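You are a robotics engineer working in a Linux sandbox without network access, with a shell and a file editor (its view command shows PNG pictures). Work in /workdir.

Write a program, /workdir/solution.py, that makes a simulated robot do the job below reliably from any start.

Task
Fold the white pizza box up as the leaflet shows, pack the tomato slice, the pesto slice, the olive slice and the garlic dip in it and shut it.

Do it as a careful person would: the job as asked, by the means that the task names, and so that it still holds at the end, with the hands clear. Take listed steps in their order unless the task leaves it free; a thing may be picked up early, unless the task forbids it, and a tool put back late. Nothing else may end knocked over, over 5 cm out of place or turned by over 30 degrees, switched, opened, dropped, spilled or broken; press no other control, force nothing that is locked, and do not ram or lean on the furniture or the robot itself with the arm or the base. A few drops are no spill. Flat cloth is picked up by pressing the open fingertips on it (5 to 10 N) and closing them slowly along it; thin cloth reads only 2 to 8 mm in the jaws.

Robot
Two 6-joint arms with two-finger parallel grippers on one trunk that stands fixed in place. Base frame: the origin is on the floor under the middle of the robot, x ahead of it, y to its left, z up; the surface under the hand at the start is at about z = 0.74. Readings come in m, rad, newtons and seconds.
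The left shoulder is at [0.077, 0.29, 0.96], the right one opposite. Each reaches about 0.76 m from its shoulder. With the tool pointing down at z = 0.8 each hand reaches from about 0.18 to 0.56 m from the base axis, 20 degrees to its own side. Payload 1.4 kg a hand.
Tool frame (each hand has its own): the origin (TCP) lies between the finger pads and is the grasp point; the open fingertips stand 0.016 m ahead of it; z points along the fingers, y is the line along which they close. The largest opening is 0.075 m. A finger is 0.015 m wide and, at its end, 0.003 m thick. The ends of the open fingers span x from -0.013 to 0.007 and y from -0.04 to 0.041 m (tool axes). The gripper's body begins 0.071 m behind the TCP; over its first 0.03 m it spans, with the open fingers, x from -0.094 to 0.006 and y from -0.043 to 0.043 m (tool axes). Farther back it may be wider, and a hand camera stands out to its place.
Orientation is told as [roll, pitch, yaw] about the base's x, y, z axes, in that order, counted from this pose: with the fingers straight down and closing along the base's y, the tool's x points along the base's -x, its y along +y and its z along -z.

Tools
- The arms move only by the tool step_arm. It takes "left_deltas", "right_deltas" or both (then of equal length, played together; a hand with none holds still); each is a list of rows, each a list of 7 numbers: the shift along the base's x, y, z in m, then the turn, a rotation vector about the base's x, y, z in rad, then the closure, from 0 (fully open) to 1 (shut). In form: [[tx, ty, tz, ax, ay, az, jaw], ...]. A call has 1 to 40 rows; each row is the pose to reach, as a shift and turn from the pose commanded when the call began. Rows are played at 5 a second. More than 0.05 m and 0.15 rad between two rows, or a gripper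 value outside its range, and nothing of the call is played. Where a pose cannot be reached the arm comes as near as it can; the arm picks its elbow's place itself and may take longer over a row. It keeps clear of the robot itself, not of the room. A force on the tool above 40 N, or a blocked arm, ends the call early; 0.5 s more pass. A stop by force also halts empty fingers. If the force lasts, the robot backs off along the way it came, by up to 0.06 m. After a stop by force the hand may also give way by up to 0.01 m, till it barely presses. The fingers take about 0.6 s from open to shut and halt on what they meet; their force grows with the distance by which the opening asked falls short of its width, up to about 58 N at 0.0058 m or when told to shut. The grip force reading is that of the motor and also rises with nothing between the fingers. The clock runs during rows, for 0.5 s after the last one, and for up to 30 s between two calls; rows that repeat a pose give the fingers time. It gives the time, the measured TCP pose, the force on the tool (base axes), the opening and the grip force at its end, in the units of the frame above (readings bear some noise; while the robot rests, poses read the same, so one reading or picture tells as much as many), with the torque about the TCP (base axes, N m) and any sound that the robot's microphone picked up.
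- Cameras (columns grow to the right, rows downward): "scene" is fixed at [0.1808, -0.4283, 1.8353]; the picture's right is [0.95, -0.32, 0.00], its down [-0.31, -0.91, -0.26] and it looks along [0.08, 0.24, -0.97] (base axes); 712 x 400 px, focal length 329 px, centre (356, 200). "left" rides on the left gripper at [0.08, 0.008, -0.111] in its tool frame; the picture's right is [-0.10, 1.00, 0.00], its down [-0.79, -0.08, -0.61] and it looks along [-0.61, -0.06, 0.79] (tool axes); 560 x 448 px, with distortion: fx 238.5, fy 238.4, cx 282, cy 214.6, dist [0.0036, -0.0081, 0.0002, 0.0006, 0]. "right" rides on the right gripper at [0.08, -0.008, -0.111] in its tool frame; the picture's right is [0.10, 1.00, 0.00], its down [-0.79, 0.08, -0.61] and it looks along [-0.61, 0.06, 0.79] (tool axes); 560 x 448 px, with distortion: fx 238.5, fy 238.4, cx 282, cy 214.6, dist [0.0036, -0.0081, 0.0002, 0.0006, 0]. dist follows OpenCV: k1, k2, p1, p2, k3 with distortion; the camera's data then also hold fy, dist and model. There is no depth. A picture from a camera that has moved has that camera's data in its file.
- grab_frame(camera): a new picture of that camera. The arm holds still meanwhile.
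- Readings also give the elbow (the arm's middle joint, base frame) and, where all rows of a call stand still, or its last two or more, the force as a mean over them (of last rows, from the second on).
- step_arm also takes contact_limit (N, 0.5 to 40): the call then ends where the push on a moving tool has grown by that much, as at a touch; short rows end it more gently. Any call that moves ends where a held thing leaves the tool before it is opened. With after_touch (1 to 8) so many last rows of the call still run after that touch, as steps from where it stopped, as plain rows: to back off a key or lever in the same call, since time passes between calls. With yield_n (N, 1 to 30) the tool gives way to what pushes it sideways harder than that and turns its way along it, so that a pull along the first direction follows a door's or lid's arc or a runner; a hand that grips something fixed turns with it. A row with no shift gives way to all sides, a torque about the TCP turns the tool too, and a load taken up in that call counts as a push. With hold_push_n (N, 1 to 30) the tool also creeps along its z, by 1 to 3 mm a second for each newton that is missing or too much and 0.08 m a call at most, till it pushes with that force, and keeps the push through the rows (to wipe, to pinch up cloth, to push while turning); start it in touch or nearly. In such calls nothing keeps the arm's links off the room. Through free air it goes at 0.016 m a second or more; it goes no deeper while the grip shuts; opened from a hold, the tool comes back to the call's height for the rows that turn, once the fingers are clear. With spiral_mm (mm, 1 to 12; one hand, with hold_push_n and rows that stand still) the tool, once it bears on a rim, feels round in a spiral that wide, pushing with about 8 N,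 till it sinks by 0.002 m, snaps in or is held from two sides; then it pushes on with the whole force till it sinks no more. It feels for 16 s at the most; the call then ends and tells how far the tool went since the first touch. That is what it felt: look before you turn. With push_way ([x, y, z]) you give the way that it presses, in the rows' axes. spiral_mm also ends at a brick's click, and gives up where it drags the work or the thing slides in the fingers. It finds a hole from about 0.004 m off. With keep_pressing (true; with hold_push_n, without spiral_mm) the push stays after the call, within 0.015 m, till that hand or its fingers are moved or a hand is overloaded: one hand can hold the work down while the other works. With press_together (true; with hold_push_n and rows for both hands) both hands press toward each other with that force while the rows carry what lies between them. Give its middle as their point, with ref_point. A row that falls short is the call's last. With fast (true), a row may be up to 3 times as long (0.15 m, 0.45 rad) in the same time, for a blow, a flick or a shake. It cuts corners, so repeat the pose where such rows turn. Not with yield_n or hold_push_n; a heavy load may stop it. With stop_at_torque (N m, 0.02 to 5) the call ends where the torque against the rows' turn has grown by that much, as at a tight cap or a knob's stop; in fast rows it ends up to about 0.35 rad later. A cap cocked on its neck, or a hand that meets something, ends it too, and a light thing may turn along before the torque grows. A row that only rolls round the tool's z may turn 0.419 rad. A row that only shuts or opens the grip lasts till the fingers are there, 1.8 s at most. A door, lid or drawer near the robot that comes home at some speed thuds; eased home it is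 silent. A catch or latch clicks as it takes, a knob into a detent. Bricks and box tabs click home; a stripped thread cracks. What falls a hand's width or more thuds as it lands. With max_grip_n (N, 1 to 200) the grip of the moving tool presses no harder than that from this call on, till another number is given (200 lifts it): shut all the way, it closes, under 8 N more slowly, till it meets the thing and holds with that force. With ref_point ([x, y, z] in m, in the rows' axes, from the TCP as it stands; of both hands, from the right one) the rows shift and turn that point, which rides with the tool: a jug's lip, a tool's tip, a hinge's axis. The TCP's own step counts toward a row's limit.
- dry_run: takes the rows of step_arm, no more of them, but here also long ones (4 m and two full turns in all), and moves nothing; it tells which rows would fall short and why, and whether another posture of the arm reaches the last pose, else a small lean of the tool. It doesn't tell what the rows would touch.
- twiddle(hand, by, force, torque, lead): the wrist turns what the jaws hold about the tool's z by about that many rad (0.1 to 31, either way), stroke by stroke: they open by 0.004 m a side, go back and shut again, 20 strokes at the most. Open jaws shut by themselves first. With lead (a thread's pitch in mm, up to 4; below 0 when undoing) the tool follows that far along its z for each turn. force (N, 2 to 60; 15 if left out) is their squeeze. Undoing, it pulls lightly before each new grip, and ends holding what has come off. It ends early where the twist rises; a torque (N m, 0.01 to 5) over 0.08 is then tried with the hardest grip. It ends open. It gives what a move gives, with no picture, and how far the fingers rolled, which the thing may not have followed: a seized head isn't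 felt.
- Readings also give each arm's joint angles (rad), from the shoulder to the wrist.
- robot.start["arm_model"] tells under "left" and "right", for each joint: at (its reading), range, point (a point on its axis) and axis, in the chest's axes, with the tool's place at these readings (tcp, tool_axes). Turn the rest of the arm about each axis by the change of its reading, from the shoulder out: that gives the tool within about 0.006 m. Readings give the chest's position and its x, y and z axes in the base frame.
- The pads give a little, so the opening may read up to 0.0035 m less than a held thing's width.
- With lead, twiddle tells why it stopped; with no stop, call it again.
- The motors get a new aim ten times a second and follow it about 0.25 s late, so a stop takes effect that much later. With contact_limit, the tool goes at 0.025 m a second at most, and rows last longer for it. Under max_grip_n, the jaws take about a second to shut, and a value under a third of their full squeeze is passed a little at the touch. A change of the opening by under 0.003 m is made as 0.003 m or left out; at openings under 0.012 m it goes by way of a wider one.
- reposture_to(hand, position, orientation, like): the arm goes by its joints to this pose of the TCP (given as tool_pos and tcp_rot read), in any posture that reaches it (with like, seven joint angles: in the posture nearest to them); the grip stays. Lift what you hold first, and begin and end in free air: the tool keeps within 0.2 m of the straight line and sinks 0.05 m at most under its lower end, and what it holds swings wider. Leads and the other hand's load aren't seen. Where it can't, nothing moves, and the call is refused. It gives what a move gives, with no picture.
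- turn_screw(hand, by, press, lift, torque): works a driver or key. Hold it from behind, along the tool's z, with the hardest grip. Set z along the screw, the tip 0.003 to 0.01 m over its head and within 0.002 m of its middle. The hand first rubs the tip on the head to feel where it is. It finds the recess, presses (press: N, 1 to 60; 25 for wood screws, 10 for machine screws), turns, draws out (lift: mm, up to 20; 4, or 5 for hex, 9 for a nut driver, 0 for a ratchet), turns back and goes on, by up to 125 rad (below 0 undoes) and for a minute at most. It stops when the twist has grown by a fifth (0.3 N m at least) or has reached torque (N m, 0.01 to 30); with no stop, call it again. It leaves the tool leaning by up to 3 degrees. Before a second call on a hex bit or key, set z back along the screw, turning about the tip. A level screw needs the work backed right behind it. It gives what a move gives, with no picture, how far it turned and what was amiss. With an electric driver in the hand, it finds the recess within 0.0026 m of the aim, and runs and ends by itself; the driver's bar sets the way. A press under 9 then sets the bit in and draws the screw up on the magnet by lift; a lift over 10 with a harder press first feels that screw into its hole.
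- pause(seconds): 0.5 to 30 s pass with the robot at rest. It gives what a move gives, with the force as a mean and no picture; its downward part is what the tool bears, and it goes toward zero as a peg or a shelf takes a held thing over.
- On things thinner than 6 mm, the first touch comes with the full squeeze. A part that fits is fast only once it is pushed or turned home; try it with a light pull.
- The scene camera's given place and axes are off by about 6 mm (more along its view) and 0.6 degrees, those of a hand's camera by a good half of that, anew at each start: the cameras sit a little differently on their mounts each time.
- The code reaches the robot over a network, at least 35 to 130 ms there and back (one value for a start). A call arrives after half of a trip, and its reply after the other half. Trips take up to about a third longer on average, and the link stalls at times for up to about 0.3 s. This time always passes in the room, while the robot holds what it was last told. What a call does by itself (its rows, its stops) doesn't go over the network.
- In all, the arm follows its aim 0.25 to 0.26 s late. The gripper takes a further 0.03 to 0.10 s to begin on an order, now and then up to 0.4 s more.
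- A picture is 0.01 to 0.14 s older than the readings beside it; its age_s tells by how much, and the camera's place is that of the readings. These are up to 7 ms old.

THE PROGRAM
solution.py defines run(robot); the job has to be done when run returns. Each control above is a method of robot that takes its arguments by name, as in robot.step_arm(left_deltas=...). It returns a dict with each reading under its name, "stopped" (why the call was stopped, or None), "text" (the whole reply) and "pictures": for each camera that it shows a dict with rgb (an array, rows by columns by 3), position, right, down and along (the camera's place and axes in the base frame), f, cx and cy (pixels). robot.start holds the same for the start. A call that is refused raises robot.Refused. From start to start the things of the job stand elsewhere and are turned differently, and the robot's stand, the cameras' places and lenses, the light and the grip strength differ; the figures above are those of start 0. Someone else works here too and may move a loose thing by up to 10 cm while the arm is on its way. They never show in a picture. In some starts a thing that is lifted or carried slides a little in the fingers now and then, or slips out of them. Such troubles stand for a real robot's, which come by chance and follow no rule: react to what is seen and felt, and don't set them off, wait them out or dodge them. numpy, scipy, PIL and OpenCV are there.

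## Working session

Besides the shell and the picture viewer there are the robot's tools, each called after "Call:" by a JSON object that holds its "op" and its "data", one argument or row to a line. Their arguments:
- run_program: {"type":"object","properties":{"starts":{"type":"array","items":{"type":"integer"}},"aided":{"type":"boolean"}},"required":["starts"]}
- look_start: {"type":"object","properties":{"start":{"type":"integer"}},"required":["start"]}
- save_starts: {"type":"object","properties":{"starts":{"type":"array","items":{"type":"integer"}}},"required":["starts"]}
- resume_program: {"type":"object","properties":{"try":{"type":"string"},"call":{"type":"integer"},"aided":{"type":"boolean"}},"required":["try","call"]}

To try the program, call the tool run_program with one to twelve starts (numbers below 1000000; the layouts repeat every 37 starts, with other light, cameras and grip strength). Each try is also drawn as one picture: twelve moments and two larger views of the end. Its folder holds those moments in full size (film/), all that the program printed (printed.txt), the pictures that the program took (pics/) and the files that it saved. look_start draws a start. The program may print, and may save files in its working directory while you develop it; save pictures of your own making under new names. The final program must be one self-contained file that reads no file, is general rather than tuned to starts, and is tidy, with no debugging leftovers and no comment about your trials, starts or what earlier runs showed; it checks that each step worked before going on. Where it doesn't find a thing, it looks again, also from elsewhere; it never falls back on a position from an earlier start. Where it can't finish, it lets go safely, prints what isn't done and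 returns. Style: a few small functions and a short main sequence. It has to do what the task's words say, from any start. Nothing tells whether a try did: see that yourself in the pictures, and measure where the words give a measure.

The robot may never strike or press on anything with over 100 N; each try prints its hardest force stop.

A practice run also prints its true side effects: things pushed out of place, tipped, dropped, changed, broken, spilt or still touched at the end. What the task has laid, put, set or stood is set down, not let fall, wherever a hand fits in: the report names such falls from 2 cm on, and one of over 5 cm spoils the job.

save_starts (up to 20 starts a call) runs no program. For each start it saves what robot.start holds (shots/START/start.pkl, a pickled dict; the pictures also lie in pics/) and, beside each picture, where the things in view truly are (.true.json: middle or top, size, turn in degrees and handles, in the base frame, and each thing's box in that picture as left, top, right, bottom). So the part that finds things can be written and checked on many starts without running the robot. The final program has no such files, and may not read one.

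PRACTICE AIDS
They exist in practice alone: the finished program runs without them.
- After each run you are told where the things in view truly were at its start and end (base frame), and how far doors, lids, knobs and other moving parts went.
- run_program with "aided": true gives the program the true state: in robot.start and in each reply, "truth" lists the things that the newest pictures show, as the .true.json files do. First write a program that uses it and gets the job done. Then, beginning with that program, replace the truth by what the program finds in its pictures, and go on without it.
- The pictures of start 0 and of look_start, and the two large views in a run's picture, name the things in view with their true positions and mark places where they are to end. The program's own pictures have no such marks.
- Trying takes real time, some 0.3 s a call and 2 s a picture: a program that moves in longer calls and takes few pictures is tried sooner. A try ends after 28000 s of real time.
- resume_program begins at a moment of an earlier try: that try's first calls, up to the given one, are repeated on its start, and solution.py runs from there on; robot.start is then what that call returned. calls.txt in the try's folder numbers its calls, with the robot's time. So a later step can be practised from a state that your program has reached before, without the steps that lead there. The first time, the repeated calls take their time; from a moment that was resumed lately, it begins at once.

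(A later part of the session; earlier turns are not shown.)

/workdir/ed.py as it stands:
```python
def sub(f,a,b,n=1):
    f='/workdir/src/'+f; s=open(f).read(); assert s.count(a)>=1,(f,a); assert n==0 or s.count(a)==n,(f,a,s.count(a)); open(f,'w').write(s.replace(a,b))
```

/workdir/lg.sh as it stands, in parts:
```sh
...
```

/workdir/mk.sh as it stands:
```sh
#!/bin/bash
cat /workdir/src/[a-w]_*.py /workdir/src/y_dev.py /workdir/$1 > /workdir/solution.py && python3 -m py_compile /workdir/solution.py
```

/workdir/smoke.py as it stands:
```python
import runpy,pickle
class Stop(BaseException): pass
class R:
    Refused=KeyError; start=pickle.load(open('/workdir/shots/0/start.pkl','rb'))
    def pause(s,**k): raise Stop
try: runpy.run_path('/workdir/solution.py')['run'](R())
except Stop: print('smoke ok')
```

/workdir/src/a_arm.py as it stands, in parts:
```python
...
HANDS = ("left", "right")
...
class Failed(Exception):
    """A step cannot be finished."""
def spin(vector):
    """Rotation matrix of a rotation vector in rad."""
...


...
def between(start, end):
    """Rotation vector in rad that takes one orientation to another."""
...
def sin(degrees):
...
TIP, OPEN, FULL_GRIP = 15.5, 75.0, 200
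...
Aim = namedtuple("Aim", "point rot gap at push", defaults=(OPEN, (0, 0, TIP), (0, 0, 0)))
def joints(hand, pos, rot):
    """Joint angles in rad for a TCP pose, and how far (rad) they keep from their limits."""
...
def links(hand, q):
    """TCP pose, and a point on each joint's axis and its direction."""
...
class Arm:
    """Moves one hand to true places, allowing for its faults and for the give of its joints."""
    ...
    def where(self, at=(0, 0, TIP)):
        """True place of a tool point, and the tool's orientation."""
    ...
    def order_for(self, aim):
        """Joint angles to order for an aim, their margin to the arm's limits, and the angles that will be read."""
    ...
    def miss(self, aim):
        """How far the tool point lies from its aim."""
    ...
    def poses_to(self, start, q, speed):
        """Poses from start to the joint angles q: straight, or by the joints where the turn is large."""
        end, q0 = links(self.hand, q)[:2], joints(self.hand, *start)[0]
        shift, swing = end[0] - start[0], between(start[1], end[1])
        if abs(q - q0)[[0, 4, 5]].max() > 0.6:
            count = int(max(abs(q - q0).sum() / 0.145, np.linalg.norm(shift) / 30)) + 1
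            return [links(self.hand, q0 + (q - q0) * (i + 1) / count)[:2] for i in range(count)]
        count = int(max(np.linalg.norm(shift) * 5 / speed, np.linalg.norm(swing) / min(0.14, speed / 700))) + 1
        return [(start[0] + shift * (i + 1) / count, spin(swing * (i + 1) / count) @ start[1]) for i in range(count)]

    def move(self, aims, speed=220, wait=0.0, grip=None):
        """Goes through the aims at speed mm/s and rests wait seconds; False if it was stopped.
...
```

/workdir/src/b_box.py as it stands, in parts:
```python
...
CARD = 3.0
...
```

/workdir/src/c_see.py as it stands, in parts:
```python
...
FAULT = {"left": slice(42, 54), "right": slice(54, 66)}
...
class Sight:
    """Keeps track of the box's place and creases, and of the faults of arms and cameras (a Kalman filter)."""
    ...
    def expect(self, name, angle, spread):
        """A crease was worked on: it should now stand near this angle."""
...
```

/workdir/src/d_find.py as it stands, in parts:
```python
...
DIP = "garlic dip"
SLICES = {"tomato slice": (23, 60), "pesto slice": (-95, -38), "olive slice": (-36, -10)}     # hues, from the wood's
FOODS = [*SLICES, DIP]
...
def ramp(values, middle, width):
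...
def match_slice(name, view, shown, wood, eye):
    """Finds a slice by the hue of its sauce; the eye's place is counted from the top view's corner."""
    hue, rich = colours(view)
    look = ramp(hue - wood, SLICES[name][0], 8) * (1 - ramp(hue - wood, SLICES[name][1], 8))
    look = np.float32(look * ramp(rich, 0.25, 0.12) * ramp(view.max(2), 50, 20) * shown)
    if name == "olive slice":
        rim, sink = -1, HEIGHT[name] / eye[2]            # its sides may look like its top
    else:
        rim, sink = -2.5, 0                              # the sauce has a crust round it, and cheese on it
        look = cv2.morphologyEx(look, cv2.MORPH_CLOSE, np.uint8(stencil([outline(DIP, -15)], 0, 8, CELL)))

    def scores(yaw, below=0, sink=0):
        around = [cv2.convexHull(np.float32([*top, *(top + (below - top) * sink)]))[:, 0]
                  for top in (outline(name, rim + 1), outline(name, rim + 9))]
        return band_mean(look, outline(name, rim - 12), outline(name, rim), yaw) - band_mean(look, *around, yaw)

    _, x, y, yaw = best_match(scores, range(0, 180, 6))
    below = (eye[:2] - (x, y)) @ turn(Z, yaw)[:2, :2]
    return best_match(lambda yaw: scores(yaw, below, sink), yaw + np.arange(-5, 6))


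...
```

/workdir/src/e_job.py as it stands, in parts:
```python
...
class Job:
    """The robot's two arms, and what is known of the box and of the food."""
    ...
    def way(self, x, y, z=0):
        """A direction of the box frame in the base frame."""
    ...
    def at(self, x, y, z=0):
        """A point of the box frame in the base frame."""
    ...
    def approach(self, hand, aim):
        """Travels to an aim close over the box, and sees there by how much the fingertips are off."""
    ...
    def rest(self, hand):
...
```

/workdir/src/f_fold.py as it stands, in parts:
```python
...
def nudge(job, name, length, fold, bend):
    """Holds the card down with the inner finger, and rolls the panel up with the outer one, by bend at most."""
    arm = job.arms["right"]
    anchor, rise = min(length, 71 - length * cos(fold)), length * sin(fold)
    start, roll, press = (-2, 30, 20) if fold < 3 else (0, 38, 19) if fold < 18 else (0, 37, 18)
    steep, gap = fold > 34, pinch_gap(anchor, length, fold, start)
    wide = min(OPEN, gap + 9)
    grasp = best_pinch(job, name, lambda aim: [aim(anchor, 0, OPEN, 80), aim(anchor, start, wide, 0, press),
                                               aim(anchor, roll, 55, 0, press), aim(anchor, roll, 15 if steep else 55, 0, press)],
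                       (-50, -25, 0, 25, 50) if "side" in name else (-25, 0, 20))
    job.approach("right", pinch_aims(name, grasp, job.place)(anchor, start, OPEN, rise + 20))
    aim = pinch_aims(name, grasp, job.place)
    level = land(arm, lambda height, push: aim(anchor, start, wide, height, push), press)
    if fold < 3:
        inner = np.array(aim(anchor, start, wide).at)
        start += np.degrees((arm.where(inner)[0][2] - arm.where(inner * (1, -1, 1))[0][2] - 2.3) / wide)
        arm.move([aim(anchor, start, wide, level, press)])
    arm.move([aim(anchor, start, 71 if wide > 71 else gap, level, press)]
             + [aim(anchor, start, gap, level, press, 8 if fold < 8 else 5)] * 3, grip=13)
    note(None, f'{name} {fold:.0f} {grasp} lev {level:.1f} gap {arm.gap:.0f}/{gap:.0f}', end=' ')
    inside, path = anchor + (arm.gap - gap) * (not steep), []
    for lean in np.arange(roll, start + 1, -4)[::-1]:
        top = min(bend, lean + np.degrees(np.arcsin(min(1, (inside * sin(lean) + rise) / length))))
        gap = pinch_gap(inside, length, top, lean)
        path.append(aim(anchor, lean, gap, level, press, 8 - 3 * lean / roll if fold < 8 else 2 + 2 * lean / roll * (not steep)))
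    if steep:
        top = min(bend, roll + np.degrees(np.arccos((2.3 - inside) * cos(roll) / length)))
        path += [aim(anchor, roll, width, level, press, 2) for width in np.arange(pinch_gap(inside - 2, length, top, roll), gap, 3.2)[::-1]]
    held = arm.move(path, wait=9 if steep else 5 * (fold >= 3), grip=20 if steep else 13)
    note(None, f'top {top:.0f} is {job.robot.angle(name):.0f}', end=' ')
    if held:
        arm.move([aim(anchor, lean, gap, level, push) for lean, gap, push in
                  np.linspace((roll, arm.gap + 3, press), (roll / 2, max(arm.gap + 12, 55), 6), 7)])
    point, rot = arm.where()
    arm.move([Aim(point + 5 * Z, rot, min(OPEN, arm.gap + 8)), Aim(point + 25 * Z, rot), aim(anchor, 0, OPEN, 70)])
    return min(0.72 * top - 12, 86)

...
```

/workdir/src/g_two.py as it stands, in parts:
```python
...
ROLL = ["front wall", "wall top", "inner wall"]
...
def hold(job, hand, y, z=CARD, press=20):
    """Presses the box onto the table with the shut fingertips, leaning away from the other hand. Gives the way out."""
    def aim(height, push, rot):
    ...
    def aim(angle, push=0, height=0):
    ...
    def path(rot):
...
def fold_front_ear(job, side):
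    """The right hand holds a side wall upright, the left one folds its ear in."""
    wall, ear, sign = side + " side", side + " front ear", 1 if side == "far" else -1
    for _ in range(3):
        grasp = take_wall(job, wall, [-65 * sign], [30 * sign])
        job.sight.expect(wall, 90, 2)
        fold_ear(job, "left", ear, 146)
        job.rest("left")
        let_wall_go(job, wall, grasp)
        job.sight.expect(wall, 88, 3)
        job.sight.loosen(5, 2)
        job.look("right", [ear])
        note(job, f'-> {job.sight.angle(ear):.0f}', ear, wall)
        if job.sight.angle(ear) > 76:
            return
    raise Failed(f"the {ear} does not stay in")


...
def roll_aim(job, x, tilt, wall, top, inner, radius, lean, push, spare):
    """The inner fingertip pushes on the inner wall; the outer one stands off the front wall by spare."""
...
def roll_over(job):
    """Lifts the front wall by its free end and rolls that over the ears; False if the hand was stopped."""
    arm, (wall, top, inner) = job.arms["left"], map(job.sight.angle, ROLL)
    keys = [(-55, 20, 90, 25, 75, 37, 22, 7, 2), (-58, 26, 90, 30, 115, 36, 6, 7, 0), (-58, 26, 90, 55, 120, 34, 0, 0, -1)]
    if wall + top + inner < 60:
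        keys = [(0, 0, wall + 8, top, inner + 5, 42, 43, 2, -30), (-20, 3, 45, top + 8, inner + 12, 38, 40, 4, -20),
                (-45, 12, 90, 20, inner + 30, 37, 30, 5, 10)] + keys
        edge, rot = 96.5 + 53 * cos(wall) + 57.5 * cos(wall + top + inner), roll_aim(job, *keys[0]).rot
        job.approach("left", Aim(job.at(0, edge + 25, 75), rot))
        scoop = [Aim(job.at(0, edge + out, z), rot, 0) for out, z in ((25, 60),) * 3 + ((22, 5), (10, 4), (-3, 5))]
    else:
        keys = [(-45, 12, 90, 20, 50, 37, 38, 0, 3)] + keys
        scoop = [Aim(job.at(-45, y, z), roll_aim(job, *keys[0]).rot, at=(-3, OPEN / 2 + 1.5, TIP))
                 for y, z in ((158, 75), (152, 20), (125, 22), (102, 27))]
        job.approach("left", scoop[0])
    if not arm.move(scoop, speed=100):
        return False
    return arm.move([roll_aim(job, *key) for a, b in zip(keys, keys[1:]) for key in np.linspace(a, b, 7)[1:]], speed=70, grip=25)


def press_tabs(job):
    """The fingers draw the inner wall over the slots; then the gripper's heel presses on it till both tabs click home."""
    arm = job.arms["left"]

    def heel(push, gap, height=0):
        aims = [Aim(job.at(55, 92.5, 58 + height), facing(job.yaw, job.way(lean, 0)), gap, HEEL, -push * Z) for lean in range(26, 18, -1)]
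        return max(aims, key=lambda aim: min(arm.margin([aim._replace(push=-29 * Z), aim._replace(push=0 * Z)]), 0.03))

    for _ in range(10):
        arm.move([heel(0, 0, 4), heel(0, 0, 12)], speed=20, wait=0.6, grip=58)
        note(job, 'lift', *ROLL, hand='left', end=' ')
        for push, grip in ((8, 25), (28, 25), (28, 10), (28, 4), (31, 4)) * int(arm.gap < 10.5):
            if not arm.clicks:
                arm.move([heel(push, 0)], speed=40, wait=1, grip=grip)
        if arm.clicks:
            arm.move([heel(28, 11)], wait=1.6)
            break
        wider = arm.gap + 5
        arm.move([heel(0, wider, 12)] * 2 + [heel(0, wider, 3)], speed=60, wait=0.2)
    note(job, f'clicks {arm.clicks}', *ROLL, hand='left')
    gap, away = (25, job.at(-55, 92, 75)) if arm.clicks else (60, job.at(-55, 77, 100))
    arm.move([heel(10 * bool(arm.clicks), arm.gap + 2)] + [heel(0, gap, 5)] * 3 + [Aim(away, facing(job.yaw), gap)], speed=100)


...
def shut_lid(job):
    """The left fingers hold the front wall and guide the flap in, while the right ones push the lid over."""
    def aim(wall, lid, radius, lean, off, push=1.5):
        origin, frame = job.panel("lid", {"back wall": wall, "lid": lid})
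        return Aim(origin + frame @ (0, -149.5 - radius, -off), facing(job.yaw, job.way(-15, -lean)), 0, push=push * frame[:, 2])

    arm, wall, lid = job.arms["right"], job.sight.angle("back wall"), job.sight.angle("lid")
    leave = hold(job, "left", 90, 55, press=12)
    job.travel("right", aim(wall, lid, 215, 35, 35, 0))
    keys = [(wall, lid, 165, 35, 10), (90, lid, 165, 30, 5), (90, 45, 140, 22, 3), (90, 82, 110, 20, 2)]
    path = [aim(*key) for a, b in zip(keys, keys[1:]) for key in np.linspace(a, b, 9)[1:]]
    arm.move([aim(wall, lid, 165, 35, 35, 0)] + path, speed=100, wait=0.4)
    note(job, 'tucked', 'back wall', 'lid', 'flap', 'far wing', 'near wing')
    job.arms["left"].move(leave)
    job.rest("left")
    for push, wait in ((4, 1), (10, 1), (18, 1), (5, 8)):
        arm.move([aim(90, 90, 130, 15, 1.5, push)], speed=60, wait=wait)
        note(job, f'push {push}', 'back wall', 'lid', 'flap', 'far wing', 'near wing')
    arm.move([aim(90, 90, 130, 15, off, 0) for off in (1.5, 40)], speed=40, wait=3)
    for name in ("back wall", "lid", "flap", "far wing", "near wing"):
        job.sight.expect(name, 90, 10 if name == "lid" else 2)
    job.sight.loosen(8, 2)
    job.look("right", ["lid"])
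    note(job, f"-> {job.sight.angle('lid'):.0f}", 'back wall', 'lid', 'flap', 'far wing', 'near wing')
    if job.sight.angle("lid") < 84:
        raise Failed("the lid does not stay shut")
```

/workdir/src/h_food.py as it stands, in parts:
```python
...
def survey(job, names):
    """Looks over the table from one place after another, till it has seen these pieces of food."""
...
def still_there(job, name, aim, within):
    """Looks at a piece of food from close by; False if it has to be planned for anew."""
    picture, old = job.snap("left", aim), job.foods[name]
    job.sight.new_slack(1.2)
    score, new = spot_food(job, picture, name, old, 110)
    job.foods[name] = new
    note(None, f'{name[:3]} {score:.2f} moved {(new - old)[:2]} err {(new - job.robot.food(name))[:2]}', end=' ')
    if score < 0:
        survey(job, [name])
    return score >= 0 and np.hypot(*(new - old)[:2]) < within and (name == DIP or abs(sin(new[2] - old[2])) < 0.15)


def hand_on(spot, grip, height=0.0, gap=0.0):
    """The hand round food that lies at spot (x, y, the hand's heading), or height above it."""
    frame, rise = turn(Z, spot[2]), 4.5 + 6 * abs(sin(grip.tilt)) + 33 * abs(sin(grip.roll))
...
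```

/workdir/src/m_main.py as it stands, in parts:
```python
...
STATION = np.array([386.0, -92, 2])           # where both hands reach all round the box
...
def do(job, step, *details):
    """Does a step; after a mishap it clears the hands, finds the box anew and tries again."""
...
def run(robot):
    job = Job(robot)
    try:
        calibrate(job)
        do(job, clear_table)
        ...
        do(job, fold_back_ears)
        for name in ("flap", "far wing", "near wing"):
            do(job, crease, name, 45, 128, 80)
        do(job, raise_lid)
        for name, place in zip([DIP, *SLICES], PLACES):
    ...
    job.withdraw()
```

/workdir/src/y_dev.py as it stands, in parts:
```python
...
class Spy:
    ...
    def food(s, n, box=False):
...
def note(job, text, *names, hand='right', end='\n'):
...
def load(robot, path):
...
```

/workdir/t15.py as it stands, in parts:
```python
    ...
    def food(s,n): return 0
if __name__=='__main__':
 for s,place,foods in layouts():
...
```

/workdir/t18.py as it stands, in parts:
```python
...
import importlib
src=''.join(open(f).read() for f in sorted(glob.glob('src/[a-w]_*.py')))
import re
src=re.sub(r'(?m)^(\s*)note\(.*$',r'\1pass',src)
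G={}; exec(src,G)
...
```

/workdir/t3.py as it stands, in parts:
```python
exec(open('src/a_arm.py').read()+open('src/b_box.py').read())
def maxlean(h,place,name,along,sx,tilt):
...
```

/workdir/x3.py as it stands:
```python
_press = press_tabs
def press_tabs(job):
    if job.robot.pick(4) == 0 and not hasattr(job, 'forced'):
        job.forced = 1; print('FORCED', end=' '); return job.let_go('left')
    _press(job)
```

```bash
cd /workdir; ./lg.sh '072_start2' | cut -c1-420 | head -20; for s in 0 1 2 4 9 10 15; do grep -o 'in box.*' runs/072_start$s/printed.txt | cut -c8-70 | tr '\n' ';'; echo; done
```

```text
### 072_start2
clear_table @78 ¦ tom 0.23 moved [-0.2 0.2] err [-10.7 -2.2] tom 0.23 moved [-0.3 0.2] err [-11. -2.] (-15, -15, 0) gap 43/3 ¦ gar 0.27 moved [-1. -2.6] err [-8.2 -4.9] gar 0.24 moved [-0.4 0.7] err [-8.6 -4.2] (15, 0, 0) gap 50/6 ¦ oli 0.22 moved [ 1.1 -0. ] err [-10. -3.5] oli 0.20 moved [-0.6 -0.1] err [-10.6 -3.6] (15, 0, 0) gap 43/3
creasefarsid @155 ¦ drag [-63.4 0. 0. ] level -1.8 [ 429.6 -203.7 11.2] | g75/0 F-3,-4,0  ¦ drag [-19.6 0. 0. ] level -1.7 [ 419.2 -203.6 11.6] | g75/0 F-2,0,0  12/12 59/31 91/51 141/83
creasenearsi @526 0/0 0/0 0/0 0/0 0/0 0/0 0/0 0/0 0/0 0/0 ¦ MISHAP the near side does not stay up | g75/0 F-2,-1,-1  0/0 0/0 0/0 0/0 0/0 0/0 0/0 0/0 1/1 1/1 ¦ MISHAP the near side does not stay up | g74/0 F-1,0,0  ¦ drag [-27.4 0. 0. ] level -0.6 [ 419.7 -197.9 11. ] | g74/0 F0,0,0  13/13 49/24 65/35 125/74 ¦ near side 74 (0, -1, 0) lev -2.2 gap 62/66 MISHAP the right arm does not reach [ 419. -200. 741.] | g62/0 F-3
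creasewallto @576 ¦ shifted [387. -91. 2.6] | g73/0 F1,0,-1  21/2 24/4 26/13(21)
front_earfar @592 ¦ far front ear miss [ 5.7 -0.4 2.1] | 149 89 g0/42 F-1,1,0  ¦ -> 88 | 88 84 g74/0 F-1,0,0 
ront_earnear @607 ¦ near front ear miss [-4.9 0.3 -0.5] | 150 89 g0/39 F0,1,0  ¦ -> 90 | 90 88 g73/0 F0,0,0 
roll_front @635 ¦ hold 0.4 lift | 90 70 110 g9/34 F2,0,-4  ¦ lift | 90 71 109 g8/55 F2,-2,-5  ¦ [! 627 heard: click, click] clicks 2 | 90 90 91 g13/0 F1,-1,26  ¦ -> [89, 88, 92] | 90 89 90 g75/0 F1,0,1 
ld_back_ears @657 ¦ hold 2.5 far back ear miss [7.1 1.8 3.1] | 152 89 g0/37 F-2,-1,0  ¦ near back ear miss [-4. 0.5 -0.3] | 145 90 g0/43 F0,0,0  ¦ -> [91, 88] | 90 86 g75/0 F2,0,0 
creaseflap @696 49/20 !44/42 134/79
creasefarwin @748 12/12 70/38 130/76 139/83
creasenearwi @821 ¦ shifted [383.7 -89.2 2.2] | g75/0 F2,0,-1  16/16 71/38 128/73 134/79 142/85
raise_lid @838 ¦ hold 2.0 up [ 2.7 -16. 9.5] | nan 14 46 g2/55 F2,-2,2  ¦ -> 21 -0 | 22 -2 79 g75/0 F0,0,-1 
packgarlic @854 ¦ gar 0.26 moved [ 0.4 -0.4] err [-9.6 -5.4] gar 0.24 moved [ 0. -0.2] err [-9.6 -5.6] (30, 0, 0) gap 50/6 ¦  in box 0.34 pull [ 0.9 -2. ] true [ -1 -66 14 -50 0]
packtomato @872 ¦ tom 0.27 moved [-2.4 -9.1] err [-8.4 -7.1] tom 0.28 moved [-0.1 0.3] err [-8.4 -6.8] (30, 0, 0) gap 43/3 ¦  in box 0.27 pull [ 2.3 -2.5] true [ 52 -24 12 0 0]
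packpestos @900 ¦ pes 0.17 moved [-0.8 -3.4] err [-8.4 -4.8] pes 0.15 moved [ 0. -1.2] err [-8.4 -6.1] (15, 0, 0) gap 44/2 ¦ pes 0.29 moved [-3.2 0.5] err [-9.2 -4.5] pes 0.29 moved [0.1 0.6] err [-9.1 -4. ] (30, 0, 0) gap 45/3 ¦  in box 0.29 pull [ 2.9 -2.4] true [-58 -24 12 0 0]
packolives @918 ¦ oli 0.23 moved [ 0.3 -2.7] err [-7.7 -6.7] oli 0.21 moved [ 0. -1.] err [-7.6 -7.7] (30, -24, 0) gap 43/4 ¦  seek left 64/174 -> 57/169 [ 1.2 -1.6 1.1] ¦  in box 0.27 pull [-0.4 -1.8] true [ 0 22 12 1 0]
shut_lid @938 ¦ hold 2.2 tucked | nan 82 95 88 88 g0/42 F0,0,2  ¦ push 4 | nan 91 89 88 88 g0/43 F-1,-1,2  ¦ push 10 | nan 92 89 88 88 g0/42 F3,0,5  ¦ push 18 | nan 92 89 88 88 g0/43 F0,-1,13  ¦ push 5 | nan 92 88 88 88 g0/43 F0,0,1  ¦ -> 93 | 90 92 88 88 88 g75/0 F0,0,0 
 ¦ 
0.35 pull [-1.5 -0.4] true [  2 -67  14 -53   0];0.26 pull [2.8 0.2] true [ 51 -27  12   0   0];0.30 pull [ 0.7 -1.1] true [-56 -26  12   1   0];0.27 pull [-0.9  3.9] true [ 1 17 12  1  0];
0.32 pull [-0.6  1.5] true [ -1 -70  14  50   0];0.27 pull [0.8 0.8] true [ 53 -28  12  -2   0];0.31 pull [-0.5  1.6] true [-55 -28  12   1   0];0.23 pull [-1.1  0.3] true [ 1 19 12  0  0];
0.34 pull [ 0.9 -2. ] true [ -1 -66  14 -50   0];0.27 pull [ 2.3 -2.5] true [ 52 -24  12   0   0];0.29 pull [ 2.9 -2.4] true [-58 -24  12   0   0];0.27 pull [-0.4 -1.8] true [ 0 22 12  1  0];
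0.33 pull [ 0.3 -0.9] true [ -1 -67  14 -59   0];0.25 pull [ 0.4 -0.9] true [ 53 -25  12   0   0];0.27 pull [-1.2  1.2] true [-54 -28  12   0   0];0.26 pull [-1.   2.3] true [ 1 18 12  0  0];
0.32 pull [-0.5 -1.9] true [ -1 -67  14  21   0];0.25 pull [-0.4  0.6] true [ 55 -29  12   0   0];0.28 pull [1.8 0.4] true [-57 -28  11   0   0];0.22 pull [-5.3 14.3] true [ 0 14 23 -1 11];0.16 pull [ 3.9 -4.1] true [-4 23 11 -1  0];
0.32 pull [ 0.3 -4.1] true [  0 -64  14 -14   0];0.28 pull [-0.   1.1] true [ 55 -28  12   0   0];0.30 pull [-1.5 -5.2] true [-54 -22  12   1   0];0.24 pull [-0.9 -1.6] true [ 0 21 12  1  0];
0.34 pull [-1.8 -0.1] true [  0 -68  14  35   0];0.27 pull [ 0.4 -2.7] true [ 53 -24  12   0   0];0.29 pull [-2.4 -2.4] true [-55 -24  12   0   0];0.25 pull [-0.8 -0.5] true [-1 20 12  0  0];
```

```bash
cd /workdir; grep -E 'near side' runs/072_start2/printed.txt | sed -E 's/ +/ /g' | cut -c1-150 | awk 'NR%3==1 || NR>20' | head -16; echo; grep -hE '(side|wall top|flap|wing) -?[012] \(' runs/07[0-2]_start*/printed.txt | grep -v 'wall top -\?[012] (' | sed -E 's/\{[^}]*\} //g; s/ +/ /g' | awk '{for(i=1;i<=NF;i++) if($i=="is") v=$(i+1); k=$1" "$2; if($1=="flap")k=$1; n[k]++; if(v<3)z[k]++; else if (v<30) m[k]++} END{for(k in n) print k,n[k],"zero",z[k],"weak",m[k]}'
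```

```text
near side -0 (0, 1, 0) lev -0.3 gap 68/68 top 39 is 0 -> 4 | 0 g75/0 F1,1,-1 box420,-204,12 
near side 4 (0, 1, 0) lev -0.5 gap 62/68 top 50 is 0 -> 4 | 0 g75/0 F0,0,0 box422,-202,12 
near side 4 (0, 1, 0) lev 0.3 gap 61/68 top 49 is 0 -> 4 | 0 g75/0 F-2,-2,1 box425,-197,11 
near side 4 (0, -1, 0) lev -0.7 gap 62/68 top 50 is 0 -> 4 | 0 g75/0 F-2,-1,-1 box427,-197,11 
near side 4 (0, -1, 0) lev -0.9 gap 60/68 top 48 is 0 -> 4 | 0 g74/0 F0,-2,1 box429,-197,12 
near side 4 (0, -1, 0) lev -0.2 gap 60/68 top 48 is 0 -> 4 | 0 g75/0 F-1,-2,0 box433,-197,12 
near side 2 (0, 1, 0) lev -0.3 gap 68/67 top 42 is 0 -> 2 | 0 g73/0 F-1,1,0 box441,-195,11 
near side 3 (0, -1, 0) lev -0.4 gap 64/68 top 51 is 1 -> 3 | 1 g74/0 F-1,0,0 box449,-193,11 
MISHAP the near side does not stay up | g74/0 F-1,0,0 box449,-193,11 
near side 3 (0, 1, 0) lev 0.2 gap 66/67 top 42 is 13 -> 14 | 13 g75/0 F0,0,0 box434,-194,11 
near side 14 (0, -1, 0) lev -0.6 gap 64/68 top 62 is 49 -> 25 | 24 g75/0 F-2,0,0 box446,-193,11 
near side 25 (0, -1, 0) lev -0.7 gap 64/68 top 76 is 65 -> 36 | 35 g75/0 F-1,0,0 box457,-191,11 
near side 36 (0, -1, 0) lev -0.8 gap 63/68 top 149 is 125 -> 74 | 74 g75/0 F0,0,0 box468,-189,11 
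near side 74 (0, -1, 0) lev -2.2 gap 62/66 MISHAP the right arm does not reach [ 419. -200. 741.] | g62/0 F-3,-2,21 box468,-189,11 
near side 73 (0, -1, 0) lev -1.6 gap 62/67 top 155 is 148 -> 86 | 88 g75/0 F-2,1,-1 box432,-188,13 

near side 15 zero 7 weak 2
[! 158 1 zero  weak 
far wing 12 zero 5 weak 5
[! 169 1 zero 1 weak 
far side 11 zero 1 weak 5
flap 7 zero  weak 
near wing 8 zero 1 weak 6
```

```bash
cd /workdir; ls runs | sed 's/_start.*//' | sort -u | tail -5; du -sh runs; df -h /workdir | tail -1
```

```text
067
068
069
070
072
3.8G	runs
/dev/vda        252G  5.4G   76G   7% /
```

```bash
cd /workdir; ./lg.sh '072_start6' "== fold_front_earnear" | cut -c1-1500; ./lg.sh '072_start{3,14}' "== fold_front_earnear" | cut -c1-900
```

```text
### 072_start6
ront_earnear @308
 ¦ hold -1.3 MISHAP the left arm does not reach [336. -16. 766.] | g3/0 F0,-1,27  ¦ shifted [386.1 -93.2 2.2] | g75/0 F2,0,1  ¦ hold -1.0 lift | 91 55 123 g8/39 F4,3,2  ¦ [! 355 2 (left hand): the force on the tool passed its limit at 43 N ] lift | 90 58 121 g8/40 F2,1,0  ¦ lift | 90 59 120 g8/34 F0,1,0  ¦ lift | 90 60 119 g8/54 F3,1,1  ¦ [! 375 heard: click, click] clicks 2 | 90 92 89 g10/0 F0,0,31  ¦ [! 381 right hand out of reach, approached as far as the arm can: row 21 (row 21: joint 4 at its end (1 is at the shoulder); short by 0.007 m and 0.052 rad)] MISHAP the right arm falls short of its aim | g69/0 F2,1,1  ¦  seek right 152/410 -> 198/418 [-10.2 2. 1.9] ¦ hold 0.9 lift | 90 90 91 g9/33 F2,-2,-6  ¦ lift | 90 88 92 g9/54 F0,0,-7  ¦ lift | 90 86 94 g9/54 F-3,1,-6  ¦ lift | 90 86 94 g9/54 F2,0,-7  ¦ lift | 90 86 94 g9/54 F0,0,-6  ¦ lift | 90 86 94 g9/54 F0,-1,-8  ¦ lift | 90 86 94 g9/54 F2,-1,-7  ¦ lift | 90 86 94 g9/54 F2,-1,-5  ¦ lift | 90 86 94 g9/54 F-1,0,-8  ¦ lift | 90 86 94 g9/54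 F2,-1,-6  ¦ clicks 0 | 90 86 93 g14/0 F0,0,1  ¦  seek right 62/164 -> 59/253 [-10. 55.6 1.3] ¦ {see 474 r 62/164 [11.3 -2.9 -1. ] wall top 86-58 inner wall 93-43} -> [96, 28, 50] | 90 86 93 g75/0 F-1,-2,0  ¦ MISHAP the front wall's tabs do not lock ¦ 
### 072_start14
ront_earnear @384
 ¦ hold 0.1 FORCED -> [49, 18, 63] | 49 21 60 g75/0 F0,-1,0  ¦ MISHAP the front wall's tabs do not lock | g75/0 F0,-1,0  ¦ hold 0.6 lift | 66 17 100 g53/54 F6,-2,-1  ¦ lift | 66 16 90 g52/57 F-3,1,1  ¦ lift | 64 18 90 g52/56 F1,-1,-4  ¦ lift | 63 19 90 g52/57 F0,-1,-4  ¦ lift | 66 15 90 g52/57 F-2,1,-3  ¦ lift | 64 18 90 g52/57 F1,-2,-3  ¦ lift | 64 17 90 g52/57 F2,-2,-3  ¦ lift | 64 17 91 g53/57 F3,-3,-3  ¦ lift | 65 17 90 g52/57 F-1,1,-5  ¦ lift | 65 17 90 g52/57 F2,-2,-4  ¦ clicks 0 | 62 27 82 g58/1 F-3,1,3  ¦ {see 443 r 181/257 [8.7 7.2 1.3] front wall 49-17 inner wall 60+10} -> [32, 25, 70] | 49 21 60 g75/0 F0,1,0  ¦ MISHAP the front wall's tabs do not lock | g75/0 F0,1,0  ¦ hold 0.7 {see 455 l 147/235 [7.9 7.2 1.5] inner wall 60+11} lift | 66 16 98 g53/54 F4,0,-1  ¦ lift | 66 16 89 g52/57 F3,-2,-3  ¦ lift | 64 19 90 g53/56 F3,-1,-3  ¦ lift | 65 18 90 g53/57 F3,-2,-2  ¦ lift | 64 17
### 072_start3
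ront_earnear @247
 ¦ hold -0.3 FORCED {see 264 r 134/340 [-8.8 -1.6 0.1] front wall 49-11 wall top 49+69 inner wall 34+33} -> [38, 117, 67] | 49 49 34 g73/0 F-2,-2,-1  ¦ MISHAP the front wall's tabs do not lock | g73/0 F-2,-2,-1  ¦ {see 269 r 403/554 [ 0.9 -1.3 -0.8] wall top 49+68 inner wall 34+35} {see 272 r 59/103 [ 0.9 -1.1 -0.7] wall top 49+65 inner wall 34+36} {see 279 r 242/427 [ 1.3 -0.4 -0.8] wall top 48+64 inner wall 34+37} shifted [393.3 -90.4 1.2 ¦ {see 282 r 96/170 [ 1.2 -0.4 -0.8] wall top 48+63 inner wall 34+37} hold 0.3 {see 288 l 127/280 [ 1.2 -0.7 -0.8] wall top 48+63 inner wall 34+37} lift | 74 10 110 g52/51 F6,-1,0  ¦ lift | 68 17 90 g52/52 F2,0,-5  ¦ lift | 65 20 90 g52/52 F2,-1,-3  ¦ lift | 66 19 89 g52/52 F-2,2,-2  ¦ lift | 65 20 90 g52/52 F2,-1,-4  ¦ lift | 64 19 90 g53/52 F1,-1,-3  ¦ lift | 64 19 90 g52/51 F3,0,-3  ¦ lift | 64 21 89 g52/52 F2,-1,-3  ¦ lift | 65 20 89 g52/51 F1,-1,
```

```bash
cd /workdir; cat > t24.py <<'E'
import glob,re,pickle,sys
src=''.join(open(f).read() for f in sorted(glob.glob('src/[a-w]_*.py')))
src=re.sub(r'(?m)^(\s*)note\(.*$',r'\1pass',src); exec(src)
np.set_printoptions(precision=2,suppress=True,linewidth=170)
def mkjob(path):
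    c=pickle.load(open(path,'rb')); job=Job.__new__(Job); job.sight=Sight(None); job.sight.state[:]=c['state']; job.sight.cover=c['cover']; job.sight.mount,job.sight.lens=c['mount'],c['lens']; job.arms={}; job.foods={}; job.__dict__.update(c['extra'])
    for h in HANDS:
        a=job.arms[h]=Arm.__new__(Arm); a.hand,a.fault,a.trim=h,job.sight.state[FAULT[h]],np.zeros(3); a.ordered,a.ordered_gap,a.reply=c['arms'][h]
    return job
if __name__=='__main__':
  for f in sorted(glob.glob('runs/072_start*/ck_fold_front_earnear.pkl')):
    job=mkjob(f); a=job.arms['left']; p=job.place
    out=[]
    for pl in (p,STATION+(12,0,-3.5),STATION+(0,-12,-3.5)):
        job.sight.state[:3]=pl
        out.append([a.order_for(roll_aim(job,-58,t,90,55,120,34,l,0,-1))[1] for t,l in ((26,0),(22,0),(30,0),(26,4))])
    print(f[9:16],p.round(),*np.array(out))
  print(np.degrees(a.order_for(roll_aim(job,-58,26,90,55,120,34,0,0,-1))[0]))
E
python3 t24.py
```

```text
start0/ [388. -95.   2.] [ 0.13  0.24 -0.    0.23] [-0.02  0.13 -0.25  0.1 ] [ 0.02  0.15 -0.25  0.13]
start1/ [389. -94.   1.] [ 0.1   0.21 -0.04  0.2 ] [-0.02  0.13 -0.25  0.1 ] [ 0.01  0.15 -0.25  0.13]
start10 [391. -94.   2.] [ 0.1   0.21 -0.04  0.2 ] [-0.02  0.13 -0.25  0.1 ] [ 0.01  0.15 -0.25  0.13]
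start14 [387. -96.   2.] [ 0.12  0.23 -0.02  0.22] [-0.01  0.13 -0.25  0.1 ] [ 0.02  0.15 -0.22  0.14]
start15 [387. -91.   1.] [ 0.11  0.23 -0.02  0.21] [-0.02  0.13 -0.25  0.1 ] [ 0.01  0.15 -0.25  0.13]
start2/ [388. -97.   2.] [ 0.1   0.21 -0.04  0.21] [-0.03  0.12 -0.25  0.09] [ 0.01  0.14 -0.25  0.12]
start3/ [389. -95.   2.] [ 0.09  0.2  -0.06  0.19] [-0.04  0.12 -0.26  0.08] [-0.    0.14 -0.25  0.12]
start4/ [ 392. -101.    1.] [ 0.05  0.18 -0.12  0.17] [-0.01  0.13 -0.25  0.11] [ 0.02  0.16 -0.2   0.14]
start6/ [394. -97.   1.] [-0.01  0.12 -0.2   0.11] [-0.08  0.08 -0.31  0.04] [-0.04  0.1  -0.3   0.08]
start9/ [389. -96.   2.] [ 0.1   0.22 -0.03  0.21] [-0.03  0.12 -0.26  0.09] [ 0.    0.14 -0.25  0.12]
[-40.32  76.43  36.46  87.81 -16.43 -36.65]
```

```bash
cd /workdir; cat > /tmp/e1.py <<'E'
from ed import sub
sub('a_arm.py','''        """Poses from start to the joint angles q: straight, or by the joints where the turn is large."""
        end, q0 = links(self.hand, q)[:2], joints(self.hand, *start)[0]
        shift, swing = end[0] - start[0], between(start[1], end[1])
        if abs(q - q0)[[0, 4, 5]].max() > 0.6:
            count = int(max(abs(q - q0).sum() / 0.145, np.linalg.norm(shift) / 30)) + 1
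            return [links(self.hand, q0 + (q - q0) * (i + 1) / count)[:2] for i in range(count)]
        count = int(max(np.linalg.norm(shift) * 5 / speed, np.linalg.norm(swing) / min(0.14, speed / 700))) + 1
        return [(start[0] + shift * (i + 1) / count, spin(swing * (i + 1) / count) @ start[1]) for i in range(count)]
''','''        """Poses from start to the joint angles q: straight, or by the joints where the turn is large or the line out of reach."""
        end, q0 = links(self.hand, q)[:2], joints(self.hand, *start)[0]
        shift, swing = end[0] - start[0], between(start[1], end[1])
        count = int(max(np.linalg.norm(shift) * 5 / speed, np.linalg.norm(swing) / min(0.14, speed / 700))) + 1
        line = [(start[0] + shift * (i + 1) / count, spin(swing * (i + 1) / count) @ start[1]) for i in range(count)]
        if abs(q - q0)[[0, 4, 5]].max() < 0.6 and all(joints(self.hand, *pose)[1] > 0.01 for pose in line[:-1]):
            return line
        count = int(max(count - 1, abs(q - q0).sum() / 0.145, np.linalg.norm(shift) / 30)) + 1
        return [links(self.hand, q0 + (q - q0) * (i + 1) / count)[:2] for i in range(count)]
''')
sub('h_food.py','''    job.foods[name] = new
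    note(None, f'{name[:3]} {score:.2f} moved {(new - old)[:2]} err {(new - job.robot.food(name))[:2]}', end=' ')
    if score < 0:
        survey(job, [name])
    return score >= 0 and np.hypot(*(new - old)[:2]) < within and (name == DIP or abs(sin(new[2] - old[2])) < 0.15)
''','''    note(None, f'{name[:3]} {score:.2f} moved {(new - old)[:2]} err {(new - job.robot.food(name))[:2]}', end=' ')
    unmoved = np.hypot(*(new - old)[:2]) < within and (name == DIP or abs(sin(new[2] - old[2])) < 0.15)
    if score < -0.25 * unmoved:
        survey(job, [name])
        return False
    job.foods[name] = new
    return unmoved
''')
sub('d_find.py','"olive slice": (-36, -10)','"olive slice": (-36, -8)')
sub('d_find.py','ramp(hue - wood, SLICES[name][0], 8) * (1 - ramp(hue - wood, SLICES[name][1], 8))','ramp(hue - wood, SLICES[name][0], 8) * (1 - ramp(hue - wood, SLICES[name][1], 6))')
sub('f_fold.py','''    start, roll, press = (-2, 30, 20) if fold < 3 else (0, 38, 19) if fold < 18 else (0, 37, 18)
''','''    start, roll, press = (-2, 30, 20) if fold < 7 else (0, 38, 19) if fold < 18 else (0, 37, 18)
''')
sub('f_fold.py','''    if fold < 3:
        inner = np.array(aim(anchor, start, wide).at)
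        start += np.degrees((arm.where(inner)[0][2] - arm.where(inner * (1, -1, 1))[0][2] - 2.3) / wide)
''','''    if fold < 7:
        inner = np.array(aim(anchor, start, wide).at)
        start += np.degrees((arm.where(inner)[0][2] - arm.where(inner * (1, -1, 1))[0][2] - CARD) / wide)
''')
sub('f_fold.py','level, press, 8 if fold < 8 else 5)','level, press, 8 if fold < 7 else 5)')
sub('f_fold.py','8 - 3 * lean / roll if fold < 8 else','8 - 3 * lean / roll if fold < 7 else')
sub('f_fold.py','5 * (fold >= 3)','5 * (fold >= 7)')
sub('g_two.py','(-58, 26, 90, 30, 115, 36, 6, 7, 0), (-58, 26, 90, 55, 120, 34, 0, 0, -1)]','(-58, 23, 90, 30, 115, 36, 6, 7, 0), (-58, 23, 90, 55, 120, 34, 0, 0, -1)]')
sub('g_two.py','''        scoop = [Aim(job.at(-45, y, z), roll_aim(job, *keys[0]).rot, at=(-3, OPEN / 2 + 1.5, TIP))
                 for y, z in ((158, 75), (152, 20), (125, 22), (102, 27))]
        job.approach("left", scoop[0])
''','''        scoop = [Aim(job.at(-45, y, z), roll_aim(job, *keys[0]).rot, OPEN, (-3, OPEN / 2 + 1.5, TIP), job.way(0, -push))
                 for y, z, push in ((158, 75, 0), (152, 22, 0), (125, 28, 4), (108, 33, 7), (100, 33, 8))]
        job.approach("left", scoop[0])
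        scoop.append(roll_aim(job, -50, 16, 90, 22, 62, 37, 32, 0, 0)._replace(push=job.way(0, -6, -5)))
''')
sub('g_two.py','''        keys = [(-45, 12, 90, 20, 50, 37, 38, 0, 3)] + keys
''','''        keys = [(-45, 12, 90, 22, 62, 37, 38, 6, 0)] + keys
''')
sub('g_two.py','''        if arm.clicks:
            arm.move([heel(28, 11)], wait=1.6)
            break
''','''        if arm.clicks:
            arm.move([heel(28, 11)], wait=1.6)
        if arm.clicks or arm.gap > 45:
            break
''')
sub('g_two.py','''    job.rest("left")
    leave = hold(job, "right", -40, press=24)
''','''    if sum(map(job.sight.angle, ROLL)) > 250:
        return
    job.rest("left")
    leave = hold(job, "right", -40, press=24)
''')
sub('g_two.py','''    arm.move([aim(wall, lid, 165, 35, 35, 0)] + path, speed=100, wait=0.4)
    note(job, 'tucked', 'back wall', 'lid', 'flap', 'far wing', 'near wing')
''','''    path.insert(0, aim(wall, lid, 165, 35, 35, 0))
    tucked = arm.move(path, speed=100, wait=0.4) and np.linalg.norm(arm.miss(path[-1])) < 25
    note(job, f'tucked {arm.miss(path[-1])}', 'back wall', 'lid', 'flap', 'far wing', 'near wing')
    if not tucked:
        arm.move(path[8::-1], speed=100)
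        job.arms["left"].move(leave)
        job.sight.expect("back wall", 50, 10)
        job.sight.expect("lid", 15, 10)
        raise Failed("the lid does not go in between the walls")
''')
sub('m_main.py','''        for name in ("flap", "far wing", "near wing"):
            do(job, crease, name, 45, 128, 80)
''','''        do(job, crease, "flap", 45, 128, 78)
        for side in ("far", "near"):
            do(job, crease, side + " wing", 45, 143, 85)
''')
E
python3 /tmp/e1.py; grep -n "^def sub" -A8 ed.py; grep -h 'lift |' runs/072_start{0,1,2,4,9,10,15}/printed.txt | grep -o ' g[0-9]*/' | sort | uniq -c
```

```text
1:def sub(f,a,b,n=1):
2-    f='/workdir/src/'+f; s=open(f).read(); assert s.count(a)>=1,(f,a); assert n==0 or s.count(a)==n,(f,a,s.count(a)); open(f,'w').write(s.replace(a,b))
      7  g8/
      1  g9/
```

```bash
cd /workdir; cat > /tmp/e1.py <<'E'
from ed import sub
sub('g_two.py','''        scoop.append(roll_aim(job, -50, 16, 90, 22, 62, 37, 32, 0, 0)._replace(push=job.way(0, -6, -5)))
''','''        scoop.append(roll_aim(job, *keys[0])._replace(push=job.way(0, -6, -5)))
''')
sub('g_two.py','(-45, 12, 90, 22, 62, 37, 38, 6, 0)','(-45, 12, 90, 22, 62, 37, 36, 6, 0)')
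sub('g_two.py','''    if not arm.move(scoop, speed=100):
        return False
''','''    if not arm.move(scoop, speed=100):
        return False
    note(job, 'scooped', *ROLL, hand='left', end=' ')
''')
E
python3 /tmp/e1.py; ./mk.sh x3.py && python3 smoke.py && timeout 550 python3 t18.py '(6,14)' 1 2>&1 | cut -c1-220 | tail -12
```

```text
smoke ok
6 shut_lid 18s; 14 shut_lid 20s; 
fold_front_earnear apart 23 fold_ear<fold_front_ear:1129 box [389. -97.   1.] tip [-56.  64.  35.] q [-46.  35. 109.  15. -20.  37.]
fold_front_earnear ml 6 travel<<lambda>:842 box [382. -97.   5.] tip [-120.  129.   81.] q [-51.   9. 132.  15. -18.  30.]
shut_lid apart 33 travel<rest:842 box [ 382. -100.    3.] tip [-70. 434. 200.] q [  6.   1. 109.  72.  -1.   5.]
```

Call:
{"op": "run_program", "data": {
  "starts": [0,3,5,6,10,11,12,13,14,15,16,17],
  "aided": true
}}

```text
start 0: the program ran to its end; ended at 1659 s after 653 calls; force stops 1, the hardest at 40 N; side effects: order slice3 broken; picture: runs/073_start0/film.png
truly, at the start (base frame, m): white pizza box middle [0.356, -0.254, 0.741], turned 155.0 degrees; tomato slice middle [0.229, 0.033, 0.749], turned -2.0 degrees; white pizza box inside top [0.355, -0.255, 0.743], turned 155.0 degrees; pesto slice middle [0.22, 0.25, 0.749], turned 89.0 degrees; olive slice middle [0.483, 0.071, 0.749], turned -144.0 degrees; garlic dip middle [0.345, 0.232, 0.751], turned -24.0 degrees; white pizza box right front ear middle [0.3, -0.093, 0.741], turned to -0.0 degrees (shut 90.0, open 0.0); white pizza box right side middle [0.249, -0.205, 0.741], turned to 0.0 degrees (shut 90.0, open 0.0); white pizza box front wall middle [0.407, -0.142, 0.741], turned to -0.0 degrees (shut 90.0, open 0.0); white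 pizza box wall top middle [0.42, -0.115, 0.741], turned to -0.0 degrees (shut 90.0, open 0.0); white pizza box inner wall middle [0.432, -0.088, 0.741], turned to -0.0 degrees (shut 90.0, open 0.0); white pizza box right back ear middle [0.197, -0.316, 0.741], turned to 0.0 degrees (shut 90.0, open 0.0); white pizza box back wall middle [0.304, -0.366, 0.741], turned to -0.0 degrees (shut 90.0, open 0.0); white pizza box left front ear middle [0.514, -0.192, 0.741], turned to -0.0 degrees (shut 90.0, open 0.0); white pizza box left side middle [0.463, -0.303, 0.741], turned to 0.0 degrees (shut 90.0, open 0.0); white pizza box left back ear middle [0.412, -0.415, 0.741], turned to 0.0 degrees (shut 90.0, open 0.0)
truly, at the end (base frame, m): white pizza box middle [0.392, -0.096, 0.741], turned -176.0 degrees; tomato slice middle [0.447, -0.121, 0.752], turned 4.0 degrees; white pizza box inside top [0.393, -0.097, 0.743], turned -176.0 degrees; pesto slice middle [0.341, -0.127, 0.752], turned 5.0 degrees; olive slice middle [0.389, -0.073, 0.75], turned -176.0 degrees; garlic dip middle [0.396, -0.165, 0.754], turned -50.0 degrees; white pizza box right back ear middle [0.337, -0.193, 0.768], turned to 90.0 degrees (shut 90.0, open 0.0); white pizza box back wall middle [0.4, -0.192, 0.768], turned to 90.4 degrees (shut 90.0, open 0.0); white pizza box left back ear middle [0.461, -0.182, 0.768], turned to 93.4 degrees (shut 90.0, open 0.0); white pizza box right lid wing middle [0.305, -0.104, 0.77], turned to 89.1 degrees (shut 90.0, open 0.0); white pizza box right side middle [0.301, -0.102, 0.768], turned to 89.5 degrees (shut 90.0, open 0.0); white pizza box lid middle [0.393, -0.1, 0.791], turned to 91.6 degrees (shut 90.0, open 0.0); white pizza box wall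 top middle [0.386, -0.002, 0.795], turned to 78.4 degrees (shut 90.0, open 0.0); white pizza box right front ear middle [0.323, -0.007, 0.768], turned to 89.6 degrees (shut 90.0, open 0.0); white pizza box front wall middle [0.385, 0.001, 0.768], turned to 89.6 degrees (shut 90.0, open 0.0); white pizza box inner wall middle [0.386, -0.006, 0.77], turned to 100.7 degrees (shut 90.0, open 0.0)
truly, parts that move: white pizza box right front ear turns from 90 (shut) to 0 (open) degrees: -0 at the start, -32.7 to 147.9 on the way, 89.6 at the end; white pizza box right side turns from 90 (shut) to 0 (open) degrees: 0 at the start, 0 to 149.6 on the way, 89.5 at the end; white pizza box front wall turns from 90 (shut) to 0 (open) degrees: -0 at the start, -0.1 to 90.5 on the way, 89.6 at the end; white pizza box wall top turns from 90 (shut) to 0 (open) degrees: -0 at the start, -0 to 80.7 on the way, 78.4 at the end; white pizza box inner wall turns from 90 (shut) to 0 (open) degrees: -0 at the start, -0.1 to 121.9 on the way, 100.7 at the end; white pizza box right back ear turns from 90 (shut) to 0 (open) degrees: 0 at the start, -33.1 to 143.4 on the way, 90 at the end; white pizza box back wall turns from 90 (shut) to 0 (open) degrees: -0 at the start, -0.2 to 90.4 on the way, 90.4 at the end; white pizza box left front ear turns from 90 (shut) to 0 (open) degrees: -0 at the start, -11.4 to 149.7 on the way, 89.6 at the end
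================================================================================================================================================================================================================================================================================================================================================================================================================================================================================================================================================================================================================================================================================================================================================================================================================================================================================================================================================================================================================================================================================================================================================================================================================================================================================================================================================================================================================================================================================================================================================================================================================================================================================================================================================================================================================================================================================================================================================================================================================================================================================================================================================================================================================================================================================================================================================================================================================================================================================================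===================================================================================================

start 3: the program ran to its end; ended at 1555 s after 593 calls; force stops 0; side effects: none; picture: runs/073_start3/film.png
truly, at the start (base frame, m): white pizza box middle [0.371, -0.167, 0.741], turned 173.0 degrees; tomato slice middle [0.384, 0.117, 0.749], turned 44.0 degrees; white pizza box inside top [0.371, -0.169, 0.743], turned 173.0 degrees; pesto slice middle [0.499, 0.233, 0.749], turned 179.0 degrees; olive slice middle [0.355, 0.332, 0.749], turned -27.0 degrees; garlic dip middle [0.623, 0.24, 0.751], turned -133.0 degrees; white pizza box right front ear middle [0.268, -0.032, 0.741], turned to -0.0 degrees (shut 90.0, open 0.0); white pizza box right side middle [0.254, -0.153, 0.741], turned to -0.0 degrees (shut 90.0, open 0.0); white pizza box front wall middle [0.386, -0.045, 0.741], turned to -0.0 degrees (shut 90.0, open 0.0); white pizza box wall top middle [0.389, -0.015, 0.741], turned to -0.0 degrees (shut 90.0, open 0.0); white pizza box inner wall middle [0.393, 0.014, 0.741], turned to -0.0 degrees (shut 90.0, open 0.0); white pizza box right back ear middle [0.24, -0.275, 0.741], turned to 0.0 degrees (shut 90.0, open 0.0); white pizza box left front ear middle [0.503, -0.06, 0.741], turned to -0.0 degrees (shut 90.0, open 0.0); white pizza box back wall middle [0.357, -0.29, 0.741], turned to -0.0 degrees (shut 90.0, open 0.0); white pizza box left side middle [0.489, -0.181, 0.741], turned to 0.0 degrees (shut 90.0, open 0.0); white pizza box left back ear middle [0.474, -0.303, 0.741], turned to 0.0 degrees (shut 90.0, open 0.0)
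truly, at the end (base frame, m): white pizza box middle [0.383, -0.094, 0.741], turned -178.0 degrees; tomato slice middle [0.437, -0.12, 0.752], turned 2.0 degrees; white pizza box inside top [0.383, -0.096, 0.743], turned -178.0 degrees; pesto slice middle [0.33, -0.121, 0.752], turned -179.0 degrees; olive slice middle [0.385, -0.079, 0.752], turned -178.0 degrees; garlic dip middle [0.386, -0.164, 0.754], turned -169.0 degrees; white pizza box right back ear middle [0.324, -0.188, 0.768], turned to 91.2 degrees (shut 90.0, open 0.0); white pizza box back wall middle [0.386, -0.19, 0.768], turned to 90.3 degrees (shut 90.0, open 0.0); white pizza box left back ear middle [0.448, -0.185, 0.768], turned to 89.8 degrees (shut 90.0, open 0.0); white pizza box right lid wing middle [0.296, -0.099, 0.77], turned to 88.1 degrees (shut 90.0, open 0.0); white pizza box lid middle [0.383, -0.099, 0.791], turned to 91.8 degrees (shut 90.0, open 0.0); white pizza box right side middle [0.292, -0.097, 0.768], turned to 89.5 degrees (shut 90.0, open 0.0); white pizza box wall top middle [0.38, 0.0, 0.795], turned to 87.5 degrees (shut 90.0, open 0.0); white pizza box right front ear middle [0.318, -0.002, 0.768], turned to 89.6 degrees (shut 90.0, open 0.0); white pizza box front wall middle [0.38, 0.003, 0.768], turned to 89.5 degrees (shut 90.0, open 0.0); white pizza box inner wall middle [0.381, -0.004, 0.769], turned to 91.8 degrees (shut 90.0, open 0.0)
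truly, parts that move: white pizza box right front ear turns from 90 (shut) to 0 (open) degrees: -0 at the start, -7.2 to 148 on the way, 89.6 at the end; white pizza box right side turns from 90 (shut) to 0 (open) degrees: -0 at the start, -0 to 139.6 on the way, 89.5 at the end; white pizza box front wall turns from 90 (shut) to 0 (open) degrees: -0 at the start, -0.5 to 91.6 on the way, 89.5 at the end; white pizza box wall top turns from 90 (shut) to 0 (open) degrees: -0 at the start, -0.1 to 89 on the way, 87.5 at the end; white pizza box inner wall turns from 90 (shut) to 0 (open) degrees: -0 at the start, -0 to 125 on the way, 91.8 at the end; white pizza box right back ear turns from 90 (shut) to 0 (open) degrees: 0 at the start, -7.4 to 158.3 on the way, 91.2 at the end; white pizza box left front ear turns from 90 (shut) to 0 (open) degrees: -0 at the start, -9.4 to 152 on the way, 89.6 at the end; white pizza box back wall turns from 90 (shut) to 0 (open) degrees: -0 at the start, -0.3 to 90.3 on the way, 90.3 at the end
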